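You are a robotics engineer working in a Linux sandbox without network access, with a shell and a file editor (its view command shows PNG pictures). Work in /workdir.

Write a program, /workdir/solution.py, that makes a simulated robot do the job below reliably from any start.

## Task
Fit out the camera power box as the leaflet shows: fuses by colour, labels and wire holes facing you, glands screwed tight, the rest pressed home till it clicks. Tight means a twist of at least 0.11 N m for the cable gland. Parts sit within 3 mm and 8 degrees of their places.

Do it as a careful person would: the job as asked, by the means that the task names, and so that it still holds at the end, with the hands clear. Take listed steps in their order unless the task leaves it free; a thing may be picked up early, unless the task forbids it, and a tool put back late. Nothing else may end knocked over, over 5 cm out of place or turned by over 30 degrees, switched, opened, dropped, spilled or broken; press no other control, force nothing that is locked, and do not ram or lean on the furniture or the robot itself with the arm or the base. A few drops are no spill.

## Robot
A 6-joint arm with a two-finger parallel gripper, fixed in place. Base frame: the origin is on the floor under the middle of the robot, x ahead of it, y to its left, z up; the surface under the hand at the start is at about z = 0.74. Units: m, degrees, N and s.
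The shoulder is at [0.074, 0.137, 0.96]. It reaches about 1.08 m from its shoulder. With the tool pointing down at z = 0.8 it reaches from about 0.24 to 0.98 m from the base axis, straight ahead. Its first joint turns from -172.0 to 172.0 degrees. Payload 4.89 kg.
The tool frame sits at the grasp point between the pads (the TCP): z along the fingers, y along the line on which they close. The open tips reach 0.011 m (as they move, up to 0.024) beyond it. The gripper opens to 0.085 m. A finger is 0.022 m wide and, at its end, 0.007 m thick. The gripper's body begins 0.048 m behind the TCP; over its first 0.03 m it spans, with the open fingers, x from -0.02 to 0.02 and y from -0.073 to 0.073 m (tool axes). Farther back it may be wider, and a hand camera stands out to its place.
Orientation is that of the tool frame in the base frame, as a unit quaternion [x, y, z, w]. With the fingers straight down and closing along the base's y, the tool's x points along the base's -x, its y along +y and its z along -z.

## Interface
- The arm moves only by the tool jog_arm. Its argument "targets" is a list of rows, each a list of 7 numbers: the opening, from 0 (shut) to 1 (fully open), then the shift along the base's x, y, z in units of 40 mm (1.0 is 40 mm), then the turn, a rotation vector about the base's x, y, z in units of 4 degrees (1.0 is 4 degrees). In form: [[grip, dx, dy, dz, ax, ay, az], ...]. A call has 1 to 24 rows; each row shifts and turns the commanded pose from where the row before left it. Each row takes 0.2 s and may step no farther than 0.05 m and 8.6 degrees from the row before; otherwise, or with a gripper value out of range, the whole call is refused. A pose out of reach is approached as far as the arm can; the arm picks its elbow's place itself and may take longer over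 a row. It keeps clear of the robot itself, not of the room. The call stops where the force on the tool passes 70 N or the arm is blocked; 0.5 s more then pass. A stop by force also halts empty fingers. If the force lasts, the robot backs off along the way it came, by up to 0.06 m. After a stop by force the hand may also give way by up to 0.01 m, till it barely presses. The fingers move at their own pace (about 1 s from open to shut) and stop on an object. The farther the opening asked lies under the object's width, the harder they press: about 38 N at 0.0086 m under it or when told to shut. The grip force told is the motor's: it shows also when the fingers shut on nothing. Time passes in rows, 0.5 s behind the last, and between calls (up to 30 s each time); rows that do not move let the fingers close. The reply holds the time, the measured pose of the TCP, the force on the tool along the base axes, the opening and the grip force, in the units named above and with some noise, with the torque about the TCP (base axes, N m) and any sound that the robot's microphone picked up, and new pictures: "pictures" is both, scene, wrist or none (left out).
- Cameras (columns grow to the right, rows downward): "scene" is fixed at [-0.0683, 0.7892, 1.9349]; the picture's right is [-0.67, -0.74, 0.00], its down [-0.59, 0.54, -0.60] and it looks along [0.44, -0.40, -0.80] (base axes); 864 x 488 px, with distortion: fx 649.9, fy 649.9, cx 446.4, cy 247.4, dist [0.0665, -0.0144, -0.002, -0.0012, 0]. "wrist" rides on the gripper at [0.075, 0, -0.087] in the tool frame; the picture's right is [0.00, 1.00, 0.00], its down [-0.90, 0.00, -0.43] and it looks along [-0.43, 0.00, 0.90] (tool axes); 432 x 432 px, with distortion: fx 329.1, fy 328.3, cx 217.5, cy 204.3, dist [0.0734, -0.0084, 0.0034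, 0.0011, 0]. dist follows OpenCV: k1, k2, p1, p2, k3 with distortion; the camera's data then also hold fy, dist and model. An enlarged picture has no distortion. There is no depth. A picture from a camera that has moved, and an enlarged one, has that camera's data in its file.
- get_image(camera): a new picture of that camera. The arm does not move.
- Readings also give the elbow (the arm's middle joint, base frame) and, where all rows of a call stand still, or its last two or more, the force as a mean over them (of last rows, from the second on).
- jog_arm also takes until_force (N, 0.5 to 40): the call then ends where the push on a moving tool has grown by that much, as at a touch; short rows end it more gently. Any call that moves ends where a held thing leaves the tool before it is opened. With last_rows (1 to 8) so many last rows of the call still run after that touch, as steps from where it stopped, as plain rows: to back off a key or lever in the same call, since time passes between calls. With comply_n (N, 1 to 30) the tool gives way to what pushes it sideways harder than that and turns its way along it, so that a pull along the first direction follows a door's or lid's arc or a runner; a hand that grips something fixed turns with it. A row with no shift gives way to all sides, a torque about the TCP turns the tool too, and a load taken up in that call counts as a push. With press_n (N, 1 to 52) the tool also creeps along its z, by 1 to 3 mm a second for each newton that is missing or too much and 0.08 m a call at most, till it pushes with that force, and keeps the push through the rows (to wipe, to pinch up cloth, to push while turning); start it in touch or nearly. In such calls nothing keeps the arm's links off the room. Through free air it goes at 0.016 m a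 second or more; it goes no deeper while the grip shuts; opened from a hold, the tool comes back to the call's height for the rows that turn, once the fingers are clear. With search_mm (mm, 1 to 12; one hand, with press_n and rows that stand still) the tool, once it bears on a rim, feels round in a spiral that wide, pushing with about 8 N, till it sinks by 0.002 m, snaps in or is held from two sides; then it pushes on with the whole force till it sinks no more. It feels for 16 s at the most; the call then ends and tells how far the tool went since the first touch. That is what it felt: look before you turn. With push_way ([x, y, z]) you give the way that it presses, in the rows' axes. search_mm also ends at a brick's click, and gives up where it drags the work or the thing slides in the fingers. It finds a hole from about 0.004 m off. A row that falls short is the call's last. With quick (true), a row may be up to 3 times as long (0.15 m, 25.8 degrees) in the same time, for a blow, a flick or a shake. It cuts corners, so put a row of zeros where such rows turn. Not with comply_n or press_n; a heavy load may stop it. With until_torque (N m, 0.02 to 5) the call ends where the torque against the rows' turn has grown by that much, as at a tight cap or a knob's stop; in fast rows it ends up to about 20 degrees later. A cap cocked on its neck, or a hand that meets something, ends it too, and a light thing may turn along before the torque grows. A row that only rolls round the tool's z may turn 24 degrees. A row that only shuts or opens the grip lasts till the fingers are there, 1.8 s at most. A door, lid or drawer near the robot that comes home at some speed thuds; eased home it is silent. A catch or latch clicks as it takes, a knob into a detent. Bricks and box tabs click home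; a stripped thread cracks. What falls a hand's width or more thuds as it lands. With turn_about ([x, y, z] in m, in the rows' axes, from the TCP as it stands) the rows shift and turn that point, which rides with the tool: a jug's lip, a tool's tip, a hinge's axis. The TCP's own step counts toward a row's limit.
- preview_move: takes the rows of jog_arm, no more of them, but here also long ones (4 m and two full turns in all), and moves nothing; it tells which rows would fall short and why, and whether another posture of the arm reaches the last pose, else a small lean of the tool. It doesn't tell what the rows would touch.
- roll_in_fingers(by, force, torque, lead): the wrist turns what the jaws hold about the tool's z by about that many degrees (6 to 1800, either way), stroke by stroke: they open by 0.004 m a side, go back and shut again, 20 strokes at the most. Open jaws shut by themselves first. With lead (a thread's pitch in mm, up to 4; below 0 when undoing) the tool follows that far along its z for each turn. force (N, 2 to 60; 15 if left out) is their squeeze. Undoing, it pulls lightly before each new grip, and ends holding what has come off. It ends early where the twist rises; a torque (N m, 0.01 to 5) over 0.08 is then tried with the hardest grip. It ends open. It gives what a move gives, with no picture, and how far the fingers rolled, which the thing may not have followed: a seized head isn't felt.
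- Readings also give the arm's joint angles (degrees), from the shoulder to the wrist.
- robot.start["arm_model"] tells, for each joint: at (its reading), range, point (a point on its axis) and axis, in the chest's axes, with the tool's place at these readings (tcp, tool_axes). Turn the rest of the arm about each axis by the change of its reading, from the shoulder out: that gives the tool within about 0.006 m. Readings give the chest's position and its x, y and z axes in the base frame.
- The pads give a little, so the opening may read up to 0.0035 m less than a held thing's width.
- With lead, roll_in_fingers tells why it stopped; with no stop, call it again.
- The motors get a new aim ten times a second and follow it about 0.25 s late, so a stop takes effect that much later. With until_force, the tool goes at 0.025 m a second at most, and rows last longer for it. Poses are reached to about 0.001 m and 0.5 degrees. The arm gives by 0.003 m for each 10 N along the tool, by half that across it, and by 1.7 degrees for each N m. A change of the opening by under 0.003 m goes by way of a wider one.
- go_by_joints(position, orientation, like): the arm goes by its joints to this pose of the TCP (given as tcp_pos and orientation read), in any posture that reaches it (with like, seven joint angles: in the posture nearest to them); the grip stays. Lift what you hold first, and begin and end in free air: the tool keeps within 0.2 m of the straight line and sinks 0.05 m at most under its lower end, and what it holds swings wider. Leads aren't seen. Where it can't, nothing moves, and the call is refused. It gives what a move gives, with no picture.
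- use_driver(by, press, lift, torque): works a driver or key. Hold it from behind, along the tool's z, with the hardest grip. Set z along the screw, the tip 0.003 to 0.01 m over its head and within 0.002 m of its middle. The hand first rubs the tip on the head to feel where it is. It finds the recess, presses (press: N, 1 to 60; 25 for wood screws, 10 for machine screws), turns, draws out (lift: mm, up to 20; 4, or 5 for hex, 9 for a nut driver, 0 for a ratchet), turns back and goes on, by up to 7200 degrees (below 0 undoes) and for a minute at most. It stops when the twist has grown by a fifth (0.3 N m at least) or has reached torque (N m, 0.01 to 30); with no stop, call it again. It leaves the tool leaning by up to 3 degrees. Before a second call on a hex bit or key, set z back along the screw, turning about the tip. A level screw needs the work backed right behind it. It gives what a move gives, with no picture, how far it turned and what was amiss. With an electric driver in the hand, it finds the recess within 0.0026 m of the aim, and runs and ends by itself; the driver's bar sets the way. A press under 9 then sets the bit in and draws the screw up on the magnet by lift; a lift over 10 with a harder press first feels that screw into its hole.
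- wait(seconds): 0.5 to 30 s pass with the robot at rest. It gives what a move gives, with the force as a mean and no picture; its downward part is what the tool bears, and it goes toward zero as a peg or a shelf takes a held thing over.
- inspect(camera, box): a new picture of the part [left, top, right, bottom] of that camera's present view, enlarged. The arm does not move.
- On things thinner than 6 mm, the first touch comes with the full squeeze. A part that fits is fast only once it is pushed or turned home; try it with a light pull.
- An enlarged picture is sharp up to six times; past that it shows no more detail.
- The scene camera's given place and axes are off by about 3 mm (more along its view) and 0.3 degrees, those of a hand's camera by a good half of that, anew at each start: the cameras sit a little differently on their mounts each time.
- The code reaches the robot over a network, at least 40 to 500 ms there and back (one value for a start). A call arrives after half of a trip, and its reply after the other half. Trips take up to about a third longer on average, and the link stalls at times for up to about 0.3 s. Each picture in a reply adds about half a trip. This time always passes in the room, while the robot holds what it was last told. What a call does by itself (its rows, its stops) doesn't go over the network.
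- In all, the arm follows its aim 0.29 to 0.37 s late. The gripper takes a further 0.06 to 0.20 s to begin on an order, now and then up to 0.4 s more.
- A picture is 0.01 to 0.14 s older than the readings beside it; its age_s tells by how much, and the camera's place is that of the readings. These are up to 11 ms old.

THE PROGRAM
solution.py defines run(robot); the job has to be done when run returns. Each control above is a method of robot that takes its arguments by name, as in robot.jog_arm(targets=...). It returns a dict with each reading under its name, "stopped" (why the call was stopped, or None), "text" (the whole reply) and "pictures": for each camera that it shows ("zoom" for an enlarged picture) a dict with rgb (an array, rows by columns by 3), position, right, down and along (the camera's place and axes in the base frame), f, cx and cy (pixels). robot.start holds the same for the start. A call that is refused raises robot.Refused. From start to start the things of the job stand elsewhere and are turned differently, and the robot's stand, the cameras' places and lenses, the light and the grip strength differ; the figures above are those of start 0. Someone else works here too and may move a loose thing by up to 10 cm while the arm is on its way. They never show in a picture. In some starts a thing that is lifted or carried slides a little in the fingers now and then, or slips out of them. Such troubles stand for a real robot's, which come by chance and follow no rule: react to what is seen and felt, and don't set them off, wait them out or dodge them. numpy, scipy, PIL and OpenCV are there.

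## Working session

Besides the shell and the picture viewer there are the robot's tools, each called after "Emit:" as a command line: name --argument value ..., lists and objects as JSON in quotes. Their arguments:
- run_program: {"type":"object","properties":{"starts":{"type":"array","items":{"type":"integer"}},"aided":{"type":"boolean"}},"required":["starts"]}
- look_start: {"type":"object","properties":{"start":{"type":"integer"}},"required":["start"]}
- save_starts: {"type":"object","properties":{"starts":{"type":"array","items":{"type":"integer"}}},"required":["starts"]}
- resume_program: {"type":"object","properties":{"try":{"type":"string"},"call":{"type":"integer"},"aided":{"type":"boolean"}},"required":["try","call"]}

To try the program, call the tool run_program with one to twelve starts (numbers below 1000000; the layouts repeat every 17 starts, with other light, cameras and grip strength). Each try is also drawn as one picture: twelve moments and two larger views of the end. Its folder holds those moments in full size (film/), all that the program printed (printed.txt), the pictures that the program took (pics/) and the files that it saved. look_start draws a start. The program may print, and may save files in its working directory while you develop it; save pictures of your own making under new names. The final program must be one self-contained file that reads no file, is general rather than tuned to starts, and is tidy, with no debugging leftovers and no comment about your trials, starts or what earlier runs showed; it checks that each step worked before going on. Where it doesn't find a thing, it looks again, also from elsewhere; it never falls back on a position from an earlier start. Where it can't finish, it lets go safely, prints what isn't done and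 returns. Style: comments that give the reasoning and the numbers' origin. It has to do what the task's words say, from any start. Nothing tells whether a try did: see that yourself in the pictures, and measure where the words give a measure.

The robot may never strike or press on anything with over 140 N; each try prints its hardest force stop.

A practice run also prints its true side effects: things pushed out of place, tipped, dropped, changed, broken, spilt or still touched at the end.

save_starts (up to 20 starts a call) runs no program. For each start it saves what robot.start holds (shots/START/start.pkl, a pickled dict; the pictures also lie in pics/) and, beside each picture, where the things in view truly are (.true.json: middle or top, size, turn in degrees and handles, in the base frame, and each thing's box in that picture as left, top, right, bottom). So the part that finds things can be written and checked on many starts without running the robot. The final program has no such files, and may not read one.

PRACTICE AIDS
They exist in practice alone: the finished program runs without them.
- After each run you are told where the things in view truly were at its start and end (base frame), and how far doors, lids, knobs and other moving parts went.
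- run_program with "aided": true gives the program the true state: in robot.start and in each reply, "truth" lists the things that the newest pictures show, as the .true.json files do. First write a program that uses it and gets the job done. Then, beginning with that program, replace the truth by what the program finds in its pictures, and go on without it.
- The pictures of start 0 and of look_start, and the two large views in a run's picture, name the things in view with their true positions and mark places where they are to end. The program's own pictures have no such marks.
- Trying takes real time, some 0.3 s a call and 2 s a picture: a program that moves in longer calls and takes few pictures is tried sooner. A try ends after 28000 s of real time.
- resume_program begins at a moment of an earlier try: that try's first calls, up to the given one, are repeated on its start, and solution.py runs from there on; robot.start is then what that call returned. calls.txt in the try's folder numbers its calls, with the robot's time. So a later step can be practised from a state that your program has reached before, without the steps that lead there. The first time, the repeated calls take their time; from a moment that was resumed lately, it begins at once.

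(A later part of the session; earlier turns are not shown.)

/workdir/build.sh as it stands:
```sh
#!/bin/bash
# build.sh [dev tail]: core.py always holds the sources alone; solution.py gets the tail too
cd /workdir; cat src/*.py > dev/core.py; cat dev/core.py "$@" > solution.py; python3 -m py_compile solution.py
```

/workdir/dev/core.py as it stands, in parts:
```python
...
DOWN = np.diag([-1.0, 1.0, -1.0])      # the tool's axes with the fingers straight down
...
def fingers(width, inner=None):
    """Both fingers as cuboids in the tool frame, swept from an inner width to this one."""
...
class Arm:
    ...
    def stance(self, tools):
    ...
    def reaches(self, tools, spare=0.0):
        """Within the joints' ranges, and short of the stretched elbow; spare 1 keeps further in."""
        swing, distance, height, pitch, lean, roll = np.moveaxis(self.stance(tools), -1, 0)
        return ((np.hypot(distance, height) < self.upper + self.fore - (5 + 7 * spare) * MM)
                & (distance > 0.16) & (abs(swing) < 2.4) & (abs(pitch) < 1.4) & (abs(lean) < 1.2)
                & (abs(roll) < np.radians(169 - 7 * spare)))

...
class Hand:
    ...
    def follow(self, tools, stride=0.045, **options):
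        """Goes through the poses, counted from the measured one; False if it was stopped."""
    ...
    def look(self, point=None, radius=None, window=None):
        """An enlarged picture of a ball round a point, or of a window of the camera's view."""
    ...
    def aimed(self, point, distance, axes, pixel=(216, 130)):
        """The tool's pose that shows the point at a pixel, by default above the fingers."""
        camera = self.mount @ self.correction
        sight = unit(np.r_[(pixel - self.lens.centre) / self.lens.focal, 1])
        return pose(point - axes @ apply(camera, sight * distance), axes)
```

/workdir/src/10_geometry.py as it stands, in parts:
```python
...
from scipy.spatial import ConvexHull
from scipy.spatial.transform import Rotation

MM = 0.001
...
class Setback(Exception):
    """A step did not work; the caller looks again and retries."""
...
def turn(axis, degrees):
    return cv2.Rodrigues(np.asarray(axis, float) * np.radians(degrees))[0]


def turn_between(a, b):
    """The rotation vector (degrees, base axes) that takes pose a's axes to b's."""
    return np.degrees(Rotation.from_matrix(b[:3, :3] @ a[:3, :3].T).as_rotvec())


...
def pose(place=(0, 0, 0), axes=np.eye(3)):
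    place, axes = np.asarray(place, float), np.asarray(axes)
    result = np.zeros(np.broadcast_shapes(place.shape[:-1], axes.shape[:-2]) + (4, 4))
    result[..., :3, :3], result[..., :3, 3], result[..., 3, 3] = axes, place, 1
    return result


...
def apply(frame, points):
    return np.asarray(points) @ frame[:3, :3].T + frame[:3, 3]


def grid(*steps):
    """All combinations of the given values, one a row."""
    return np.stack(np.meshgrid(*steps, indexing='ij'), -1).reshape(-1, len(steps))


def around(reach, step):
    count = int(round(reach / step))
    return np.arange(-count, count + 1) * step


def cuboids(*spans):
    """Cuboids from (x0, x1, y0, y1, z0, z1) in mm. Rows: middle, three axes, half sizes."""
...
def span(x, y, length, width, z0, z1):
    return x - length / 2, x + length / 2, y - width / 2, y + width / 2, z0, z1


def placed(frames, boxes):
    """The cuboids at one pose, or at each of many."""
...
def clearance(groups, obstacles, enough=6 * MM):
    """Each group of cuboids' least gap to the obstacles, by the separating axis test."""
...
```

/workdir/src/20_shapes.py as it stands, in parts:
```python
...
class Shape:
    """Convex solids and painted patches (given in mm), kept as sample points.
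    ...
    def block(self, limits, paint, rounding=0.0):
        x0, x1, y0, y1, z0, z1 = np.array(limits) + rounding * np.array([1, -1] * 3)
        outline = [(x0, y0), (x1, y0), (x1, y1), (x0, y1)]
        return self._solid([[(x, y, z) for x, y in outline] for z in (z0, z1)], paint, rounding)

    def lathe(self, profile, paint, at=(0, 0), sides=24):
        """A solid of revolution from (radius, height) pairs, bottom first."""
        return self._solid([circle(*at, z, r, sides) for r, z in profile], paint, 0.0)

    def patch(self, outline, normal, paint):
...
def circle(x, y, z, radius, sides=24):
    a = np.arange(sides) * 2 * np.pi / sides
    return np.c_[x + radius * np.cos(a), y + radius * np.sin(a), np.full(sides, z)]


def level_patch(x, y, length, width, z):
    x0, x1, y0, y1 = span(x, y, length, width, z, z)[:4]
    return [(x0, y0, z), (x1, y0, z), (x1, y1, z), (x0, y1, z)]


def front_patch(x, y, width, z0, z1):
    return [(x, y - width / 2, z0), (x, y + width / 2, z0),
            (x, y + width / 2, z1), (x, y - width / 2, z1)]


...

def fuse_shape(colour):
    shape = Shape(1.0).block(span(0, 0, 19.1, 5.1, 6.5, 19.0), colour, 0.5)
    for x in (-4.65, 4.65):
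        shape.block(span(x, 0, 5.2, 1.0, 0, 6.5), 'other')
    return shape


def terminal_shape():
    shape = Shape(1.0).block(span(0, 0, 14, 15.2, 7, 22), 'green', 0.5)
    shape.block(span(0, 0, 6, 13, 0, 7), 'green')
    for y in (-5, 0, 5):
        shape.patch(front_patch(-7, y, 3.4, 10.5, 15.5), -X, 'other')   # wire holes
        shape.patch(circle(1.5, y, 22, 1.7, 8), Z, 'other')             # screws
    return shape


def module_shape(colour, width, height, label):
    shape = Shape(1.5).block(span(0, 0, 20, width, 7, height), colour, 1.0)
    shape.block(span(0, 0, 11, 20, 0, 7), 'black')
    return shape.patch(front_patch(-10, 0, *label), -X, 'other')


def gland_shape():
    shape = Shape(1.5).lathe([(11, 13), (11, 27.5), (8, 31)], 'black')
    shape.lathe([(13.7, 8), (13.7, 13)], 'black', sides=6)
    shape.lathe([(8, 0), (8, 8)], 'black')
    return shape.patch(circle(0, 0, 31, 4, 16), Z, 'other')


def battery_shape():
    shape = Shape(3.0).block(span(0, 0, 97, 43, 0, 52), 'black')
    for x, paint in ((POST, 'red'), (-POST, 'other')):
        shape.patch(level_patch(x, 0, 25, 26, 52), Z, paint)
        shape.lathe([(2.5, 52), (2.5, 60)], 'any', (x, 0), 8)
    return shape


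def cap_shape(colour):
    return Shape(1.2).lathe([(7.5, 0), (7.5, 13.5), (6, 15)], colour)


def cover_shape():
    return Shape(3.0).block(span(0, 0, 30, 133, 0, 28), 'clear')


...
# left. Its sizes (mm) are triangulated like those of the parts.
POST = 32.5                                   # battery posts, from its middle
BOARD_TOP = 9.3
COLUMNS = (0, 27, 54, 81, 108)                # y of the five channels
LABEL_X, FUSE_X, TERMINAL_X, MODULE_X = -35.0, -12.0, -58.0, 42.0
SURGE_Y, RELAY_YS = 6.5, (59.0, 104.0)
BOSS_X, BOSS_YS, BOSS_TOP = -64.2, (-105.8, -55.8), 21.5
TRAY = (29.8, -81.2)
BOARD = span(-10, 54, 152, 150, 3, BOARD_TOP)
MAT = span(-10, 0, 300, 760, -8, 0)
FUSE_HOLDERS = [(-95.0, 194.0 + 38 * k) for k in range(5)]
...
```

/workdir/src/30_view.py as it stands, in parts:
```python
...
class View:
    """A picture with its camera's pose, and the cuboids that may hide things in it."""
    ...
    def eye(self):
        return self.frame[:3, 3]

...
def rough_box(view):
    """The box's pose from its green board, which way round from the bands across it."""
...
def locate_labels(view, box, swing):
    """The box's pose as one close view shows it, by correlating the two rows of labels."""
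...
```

View /workdir/v/a.png

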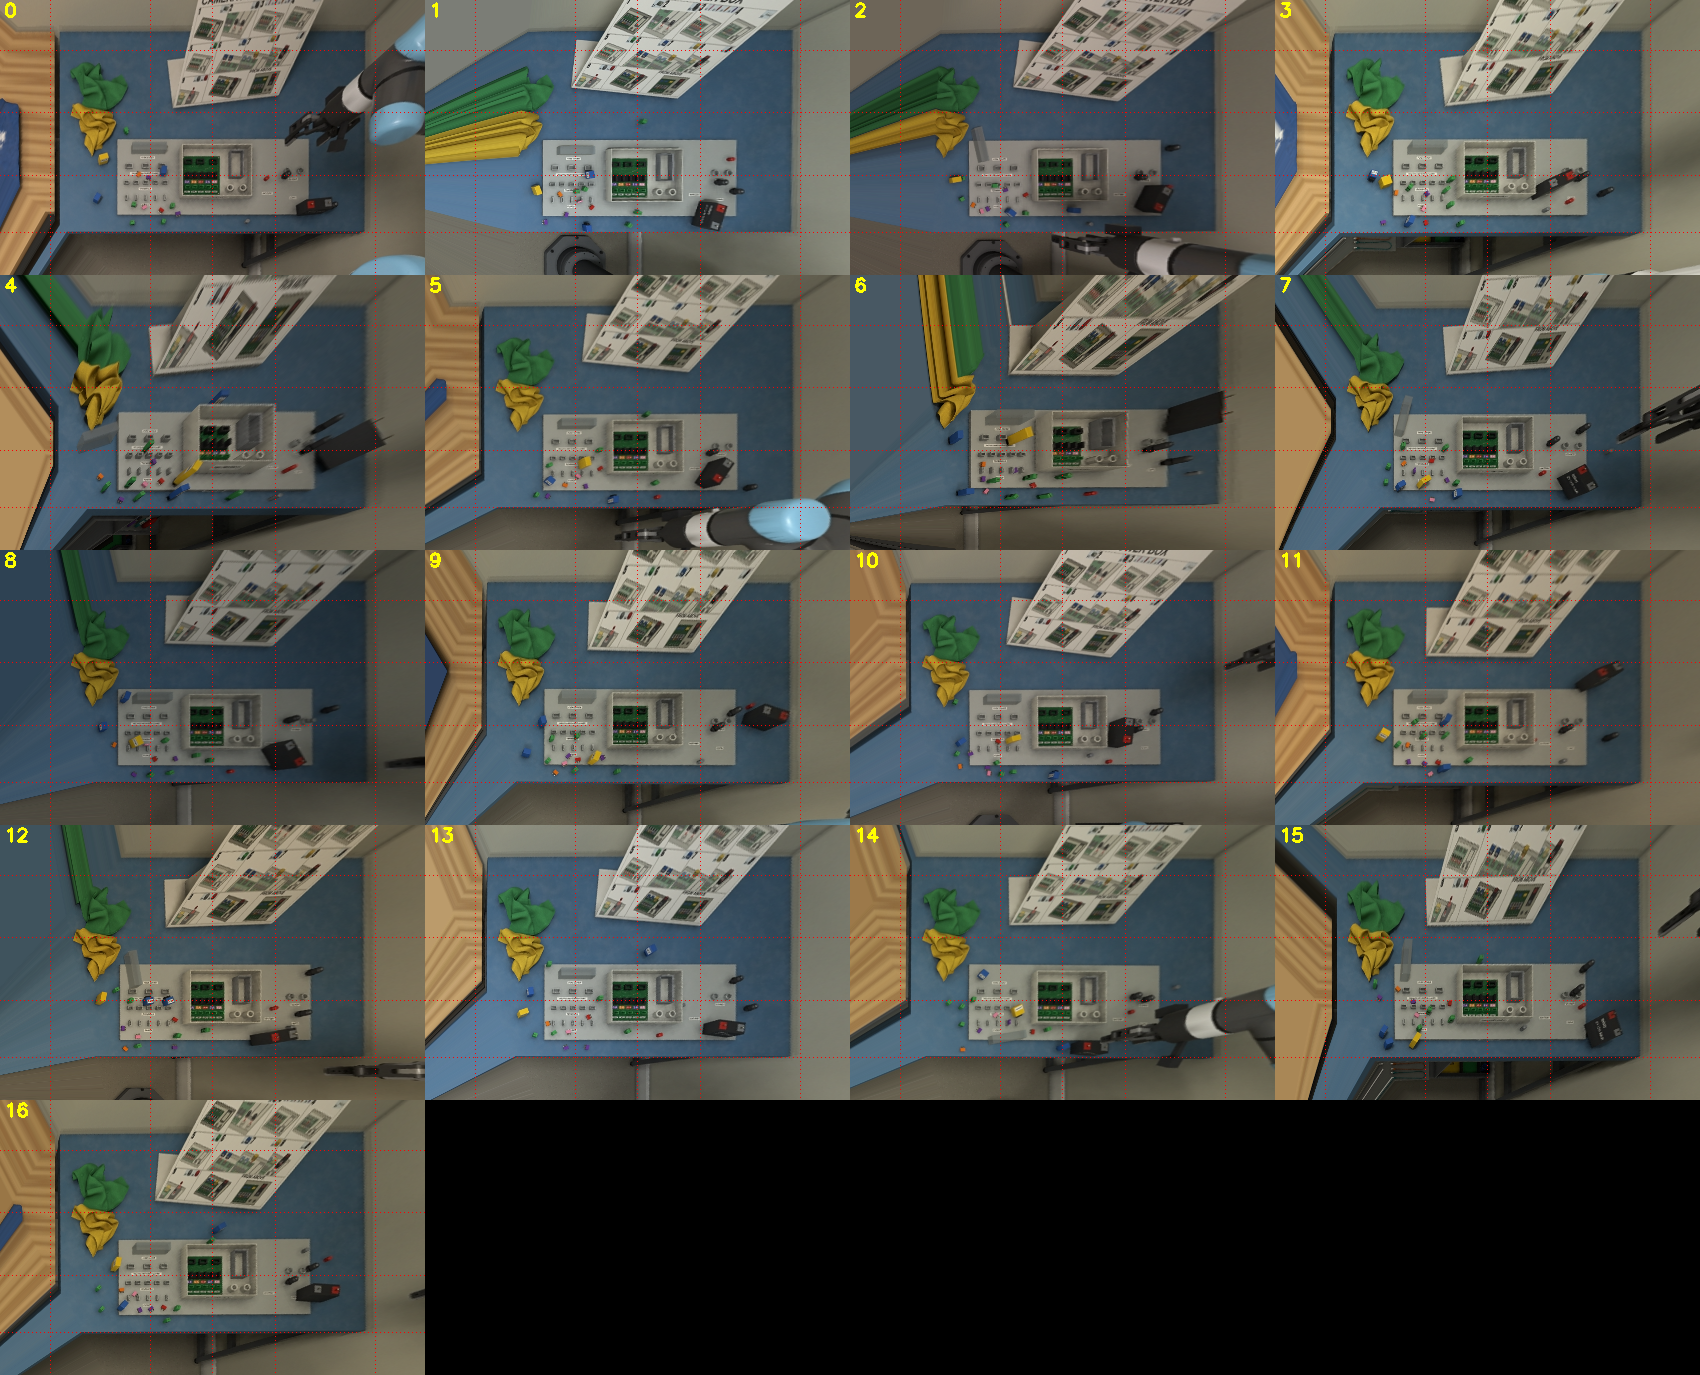

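```bash
cd /workdir && python3 - <<'E'
s=open('src/20_shapes.py').read()
old=s[s.index("def fuse_shape"):s.index("def cover_shape")]
new='''def fuse_shape(colour):
    shape = Shape(1.0).block(span(0, 0, 19.1, 5.0, 6.5, 18.8), colour, 0.5)
    for x in (-4.65, 4.65):
        shape.block(span(x, 0, 5.2, 0.7, 0, 6.5), 'other')
    return shape


def terminal_shape():
    shape = Shape(1.0).block(span(0, 0, 14, 15.2, 6.8, 22.6), 'green', 0.5)
    shape.block(span(0, 0, 6.7, 14, 0, 6.8), 'green', 0.5)
    for y in (-5.1, 0, 5.1):
        shape.patch(front_patch(-7, y, 3.4, 10.8, 16), -X, 'other')     # wire holes
        shape.patch(circle(1.5, y, 22.6, 1.7, 8), Z, 'other')           # screws
    return shape


def module_shape(colour, width, height):
    shape = Shape(1.5).block(span(0, 0, 20, width, 6.8, height), colour, 1.0)
    shape.block(span(0, 0, 10.5, 19.5, 0, 6.8), 'black')
    return shape.patch(front_patch(-10, 0, width - 5, height - 15.5, height - 3), -X, 'other')


def gland_shape():
    shape = Shape(1.5).lathe([(11, 13), (11, 28.5), (8.5, 31)], 'black')
    shape.lathe([(13.5, 7), (13.5, 13)], 'black', sides=6)
    shape.lathe([(7.5, 0), (7.5, 7)], 'black')
    return shape.patch(circle(0, 0, 31, 4.1, 16), Z, 'other')


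def battery_shape():
    shape = Shape(3.0).block(span(0, 0, 97, 43, 0, 52), 'black')
    for x, paint in ((POST, 'red'), (-POST, 'other')):
        shape.patch(level_patch(x, 0, 24, 26, 52), Z, paint)
        shape.lathe([(2.5, 52), (2.5, 59.5)], 'any', (x, 0), 8)
    return shape


def cap_shape(colour):
    return Shape(1.2).lathe([(7.5, 0), (7.5, 13.4), (6, 15)], colour)


'''
s=s.replace(old,new).replace("POST = 32.5 ","POST = 33.0 ")
open('src/20_shapes.py','w').write(s)
E
cat > src/45_bench.py <<'E'
# ---------------------------------------------------------------- the bench

def frame_of(x, y, length, width, wall, top):
    """Four walls round an opening."""
    return ([span(x + side * (length - wall) / 2, y, wall, width, 0, top) for side in (-1, 1)]
            + [span(x, y + side * (width - wall) / 2, length, wall, 0, top) for side in (-1, 1)])


TABLE = (-225, 575, -615, 610, -50, MAT[4])
BOX = span(0, 0, 200, 270, 0, 30)
# The holders on the mat: for fuses, terminal blocks, modules and glands.
HOLDERS = ([span(x, y, 22, 8, 0, 8.5) for x, y in FUSE_HOLDERS]
           + [span(-35, y, 13, 20, 0, 8.5) for _, y in FUSE_HOLDERS]
           + [span(30, y, 18, 28, 0, 8.5) for y in (205, 270, 335)]
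           + [span(10, y, *size, 0, 8.5) for y in (-290, -340) for size in ((24, 14), (14, 24))])
FIXTURES = cuboids(
    TABLE, MAT, BOARD, *HOLDERS, *frame_of(0, 0, 200, 270, 3, BOX[5]), span(0, 0, 200, 270, 0, 3),
    *frame_of(*TRAY, 103.4, 50, 2.5, 24.4), span(FUSE_X, COLUMNS[2], 24, 128, 0, 13.3),
    *[span(FUSE_X, y, 21.4, 7.5, 0, 21.2) for y in COLUMNS],
    *[span(TERMINAL_X, y, 10.3, 17.5, 0, 17.3) for y in COLUMNS],
    *[span(MODULE_X, y, 20, 29, 0, 17) for y in (SURGE_Y, *RELAY_YS)],
    *[span(BOSS_X, y, 26, 26, 0, BOSS_TOP) for y in BOSS_YS],
    # The walls, the next table, and the room that the leaning leaflet may take up.
    (-900, 900, -700, -612, -50, 1500), (570, 700, -900, 900, -50, 1500),
    (-400, 575, 610, 1200, -50, 20), (255, 500, -290, 250, -8, 120), (290, 500, -290, 250, 0, 320))
STAND = cuboids((-200, 200, -220, 220, 0, 1060))    # the robot's own, in the base frame
LAYER = cuboids((-500, 600, -700, 900, -50, 72))    # no part is taller; the hand travels above


class Bench:
    """What is known of the box's place and of the parts."""

    def __init__(self, box):
        self.box, self.parts = box, []

    def point(self, x, y, z):
        return apply(self.box, np.array([x, y, z]) * MM)

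    def obstacles(self, *but):
        return np.vstack([placed(self.box, FIXTURES), STAND]
                         + [part.boxes for part in self.parts if part not in but])

    def travel_obstacles(self):
        return np.vstack([placed(self.box, np.vstack([FIXTURES[-5:], LAYER])), STAND])


E
cat > src/50_pilot.py <<'E'
# ---------------------------------------------------------- getting around

class Pilot(Hand):
    """Brings the hand from place to place above the bench."""

    def __init__(self, robot):
        super().__init__(robot)
        self.bench, self.load = None, cuboids()

    def room(self, tools, enough=15 * MM):
        bodies = self.arm.bodies(tools, np.vstack([fingers(max(self.width, self.opening)), self.load]))
        return clearance(bodies, self.bench.travel_obstacles(), enough)

    def route(self, goal):
        """Poses one row apart that lead to the goal, lifted and drawn in as far as needed."""
        ends = self.arm.stance(np.array([self.tool, goal]))
        needed = self.room(np.array([self.tool, goal])) - 1 * MM
        for lift, draw in sorted(grid([0, 0.02, 0.05, 0.1, 0.2, 0.3], [0, 0.08, 0.2]), key=sum):
            vias = ends + [0, -draw, lift, 0, 0, 0]
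            stretch = self.arm.upper + self.arm.fore - 5 * MM
            vias[:, 1] = np.clip(vias[:, 1], np.minimum(ends[:, 1], 0.3),
                                 np.sqrt(stretch ** 2 - vias[:, 2] ** 2))
            tools = self.arm.tool(np.vstack([np.linspace(ends[0], vias[0], 10),
                                             np.linspace(*vias, 60), np.linspace(vias[1], ends[1], 10)]))
            room = self.room(tools)
            if (room >= np.minimum(np.repeat([needed[0], 0, needed[1]], [10, 60, 10]), 0)).all():
                turns = Rotation.from_matrix(tools[:, :3, :3])
                rows = np.r_[0, np.cumsum(1e-9 + np.maximum(
                    np.linalg.norm(np.diff(tools[:, :3, 3], axis=0), axis=1) / 0.044,
                    np.degrees((turns[1:] * turns[:-1].inv()).magnitude()) / 8.2))]
                stops = np.linspace(0, rows[-1], int(rows[-1]) + 2)[1:]
                places = np.array([np.interp(stops, rows, v) for v in tools[:, :3, 3].T]).T
                return list(pose(places, Slerp(rows, turns)(stops).as_matrix()))
        raise Setback('there is no free way for the hand')

    def travel(self, goal):
        if not self.follow(self.route(goal)):
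            raise Setback('the arm stopped on its way')

    def vantages(self, point, distance, pixels, yaw, pitch=0, stubborn=0.1):
        """Poses of one orientation that show the point at each pixel, as near that asked as can be."""
        options = grid(around(180, 30)[1:], around(48, 8), around(48, 8))
        cost = stubborn * abs(options[:, 0]) + np.hypot(*options[:, 1:].T)
        options = options[cost.argsort()]
        axes = ((Rotation.from_rotvec(options[:, [1, 2, 0]] * [1, 1, 0], degrees=True)
                 * Rotation.from_rotvec(np.outer(options[:, 0] + yaw, Z), degrees=True)).as_matrix()
                @ turn(Y, pitch) @ DOWN)
        tools = np.stack([self.aimed(point, distance, axes, pixel) for pixel in pixels], 1)
        for group in tools[self.arm.reaches(tools, 1).all(1)]:
            if self.room(group).min() > 5 * MM:
                return group
        raise Setback('the camera cannot be brought there')

    def heading(self):
        """The tool's turn about the vertical."""
        return np.degrees(np.arctan2(-self.tool[0, 1], self.tool[1, 1]))

    def calibrate(self, box):
        """Looks at the board's labels from six poses; False if the box is not there."""
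        self.bench, views, boxes = Bench(box), [], []
        # The first two differ by a pure shift, which tells the camera's roll from the box's turn.
        for yaw, pitch, column in ((0, 0, 100), (0, 0, 332), (70, 0, 216), (0, 24, 216),
                                   (0, -22, 216), (-80, 0, 216)):
            middle = self.bench.point(-52, COLUMNS[2], BOARD_TOP)
            self.travel(self.vantages(middle, 0.27, [(column, 125)], yaw, pitch, 1)[0])
            view = self.look(middle, (76 if views else 95) * MM)
            box = locate_labels(view, self.bench.box, 1 if views else 8)
            if box is not None:
                self.bench.box, views, boxes = box, views + [view], boxes + [box]
        if len(views) < 5:
            return False
        self.correction, self.bench.box, misfit = calibrate(views, boxes)
        self.board_views = views
        return misfit < 0.3 * MM


E
sed -i 's/^from scipy.spatial.transform import Rotation$/from scipy.spatial.transform import Rotation, Slerp/' src/10_geometry.py
cat > dev/rec.py <<'E'
"dev: records all calls, replies and pictures of a try"
import pickle, cv2, time, numpy as np
class Rec:
    def __init__(s,robot):
        s._r=robot; s.start=robot.start; s.Refused=robot.Refused; s.n=0; s.f=open('log.txt','w',buffering=1); s.p=open('rec.pkl','wb'); s.truth={}; s.last=None
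        pickle.dump(('start',{},robot.start),s.p)
    def log(s,*a): print(*a,file=s.f)
    def __getattr__(s,name):
        def call(**k):
            r=getattr(s._r,name)(**k); s.n+=1; s.last=r
            pickle.dump((name,k,r),s.p); s.p.flush()
            if 'tcp_pos' in r and name not in('inspect','get_image'):
                extra=[l for l in r['text'].split('\n') if l and not l.startswith(('time_s','tcp_pos','orientation','force:','torque:','width','grip_force','joint angles','elbow','chest','joints allow','truth','mean force'))]
                o={a:(np.round(b,2).tolist()) for a,b in k.items() if a!='targets'}
                if 'targets' in k: o['rows']=len(k['targets']); o['d']=(np.sum(k['targets'],0)[1:4]*40).round(1).tolist()
                s.log(f"  #{s.n} {name} t={r['time_s']} {o} p={np.round(np.array(r['tcp_pos'])*1e3,1).tolist()} F={r.get('mean force',r['force'])} w={r['width']*1e3:.1f} g={r['grip_force']} {r['stopped'] or ''} {extra or ''}")
            return r
        return call
def load(path):
    f=open(path,'rb'); out=[]
    try:
        while 1: out.append(pickle.load(f))
    except EOFError: return out
E
cat > dev/tail_survey.py <<'E'
def run(robot):
    import sys,pickle; sys.path.insert(0,'/workdir/dev'); from rec import Rec
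    np.set_printoptions(precision=2,suppress=True,linewidth=200)
    robot=Rec(robot); p=Pilot(robot); out=dict(survey=[],close=[])
    box=next(b for b in (rough_box(View(robot.start['pictures'][c])) for c in ('scene','wrist')) if b is not None)
    ok=p.calibrate(box); print(ok,p.correction[:3,3]*1e3,turn_between(np.eye(4),p.correction),p.bench.box[:3,3]*1e3,turn_between(np.eye(4),p.bench.box)[2].round(2))
    out.update(corr=p.correction,box=p.bench.box); T=[]
    def keep(v): return robot.last['pictures']['zoom'],v.hand
    for x,y in [(-120,y) for y in (-390,-130,130,390)]+[(110,y) for y in (390,130,-130,-390)]:
        try: p.travel(p.vantages(p.bench.point(x,y,0),.45,[(216,117)],0,10,1)[0])
        except Setback as e: print(x,y,e); continue
        for w in ([0,0,235,235],[197,0,432,235]):
            out['survey'].append(keep(p.look(window=w)))
            for t in robot.last.get('truth') or []:
                if not any(u['name']==t['name'] and np.linalg.norm(np.subtract(u['centre'],t['centre']))<.004 for u in T): T.append(t)
    out['truth']=T
    for t in sorted(T,key=lambda t:t['centre'][1]):
        if max(t['size'])>.14: continue
        c=np.array(t['centre']); vs=[]
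        try:
            g=p.vantages(c,.26,[(60,175),(372,175)],0)
            for tool in sorted(g,key=lambda g:np.linalg.norm(g[:3,3]-p.tool[:3,3])):
                p.travel(tool); vs.append(keep(p.look(c,np.linalg.norm(t['size'])/2+.014)))
        except Setback as e: print(t['name'],e)
        out['close'].append((t,vs))
    pickle.dump(out,open('out.pkl','wb'))
E
./build.sh dev/tail_survey.py
```

```text
(no output)
```

Emit:
run_program --starts '[0]' --aided true

```text
start 0: the program ran to its end; ended at 116 s after 101 calls; force stops 0; side effects: none; picture: runs/005_start0/film.png
truly, at the start (base frame, m): standby battery middle [0.463, -0.197, 0.778], turned 5.0 degrees; purple blade fuse middle [0.445, 0.32, 0.751], turned 6.0 degrees; green terminal block middle [0.776, 0.525, 0.748], turned -2.0 degrees; orange blade fuse middle [0.605, 0.478, 0.751], turned -126.0 degrees; green terminal block middle [0.414, 0.38, 0.751], turned 165.0 degrees; red blade fuse middle [0.459, 0.388, 0.751], turned -30.0 degrees; green terminal block middle [0.478, 0.499, 0.759], turned -100.0 degrees; purple blade fuse middle [0.588, 0.437, 0.751], turned -76.0 degrees; green terminal block middle [0.473, 0.348, 0.759], turned -12.0 degrees; pink blade fuse middle [0.475, 0.455, 0.751], turned -151.0 degrees; green terminal block middle [0.409, 0.503, 0.751], turned -86.0 degrees; plug-in relay middle [0.606, 0.385, 0.764], turned -6.0 degrees; plug-in relay middle [0.504, 0.643, 0.756], turned -31.0 degrees; surge guard middle [0.655, 0.619, 0.761], turned -74.0 degrees; fuse cover middle [0.7, 0.44, 0.762], turned -90.0 degrees; red terminal cap middle [0.584, -0.027, 0.755], turned 35.0 degrees
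truly, at the end (base frame, m): standby battery middle [0.463, -0.197, 0.778], turned 5.0 degrees; purple blade fuse middle [0.445, 0.32, 0.751], turned 6.0 degrees; green terminal block middle [0.776, 0.525, 0.748], turned -2.0 degrees; orange blade fuse middle [0.605, 0.478, 0.751], turned -126.0 degrees; green terminal block middle [0.414, 0.38, 0.751], turned 165.0 degrees; red blade fuse middle [0.459, 0.388, 0.751], turned -30.0 degrees; green terminal block middle [0.478, 0.499, 0.759], turned -100.0 degrees; purple blade fuse middle [0.588, 0.437, 0.751], turned -76.0 degrees; green terminal block middle [0.473, 0.348, 0.759], turned -12.0 degrees; pink blade fuse middle [0.475, 0.455, 0.751], turned -151.0 degrees; green terminal block middle [0.409, 0.503, 0.751], turned -86.0 degrees; plug-in relay middle [0.606, 0.385, 0.764], turned -6.0 degrees; plug-in relay middle [0.504, 0.643, 0.756], turned -31.0 degrees; surge guard middle [0.655, 0.619, 0.761], turned -74.0 degrees; fuse cover middle [0.7, 0.44, 0.762], turned -90.0 degrees; red terminal cap middle [0.584, -0.027, 0.755], turned 35.0 degrees
True [-1.52 -0.   -3.21] [-0.22  0.02 -0.09] [603.76 179.64 747.76] 0.11
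```

```bash
cd /workdir && python3 - <<'E'
s=open('src/50_pilot.py').read()
s=s.replace("""        for yaw, pitch, column in ((0, 0, 100), (0, 0, 332), (70, 0, 216), (0, 24, 216),
                                   (0, -22, 216), (-80, 0, 216)):""","""        for yaw, pitch, column, distance in ((0, 0, 100, 0.27), (0, 0, 332, 0.27), (80, 0, 216, 0.19), (150,0,216,0.19),
                                             (0, 24, 216, 0.2), (0, 10, 216, 0.48), (0,0,216,0.19),
                                             (0, -22, 216, 0.22), (-80, 0, 216, 0.19)):""").replace("middle, 0.27, [","middle, distance, [")
open('src/50_pilot.py','w').write(s)
E
./build.sh dev/tail_survey.py
```

```text
(no output)
```

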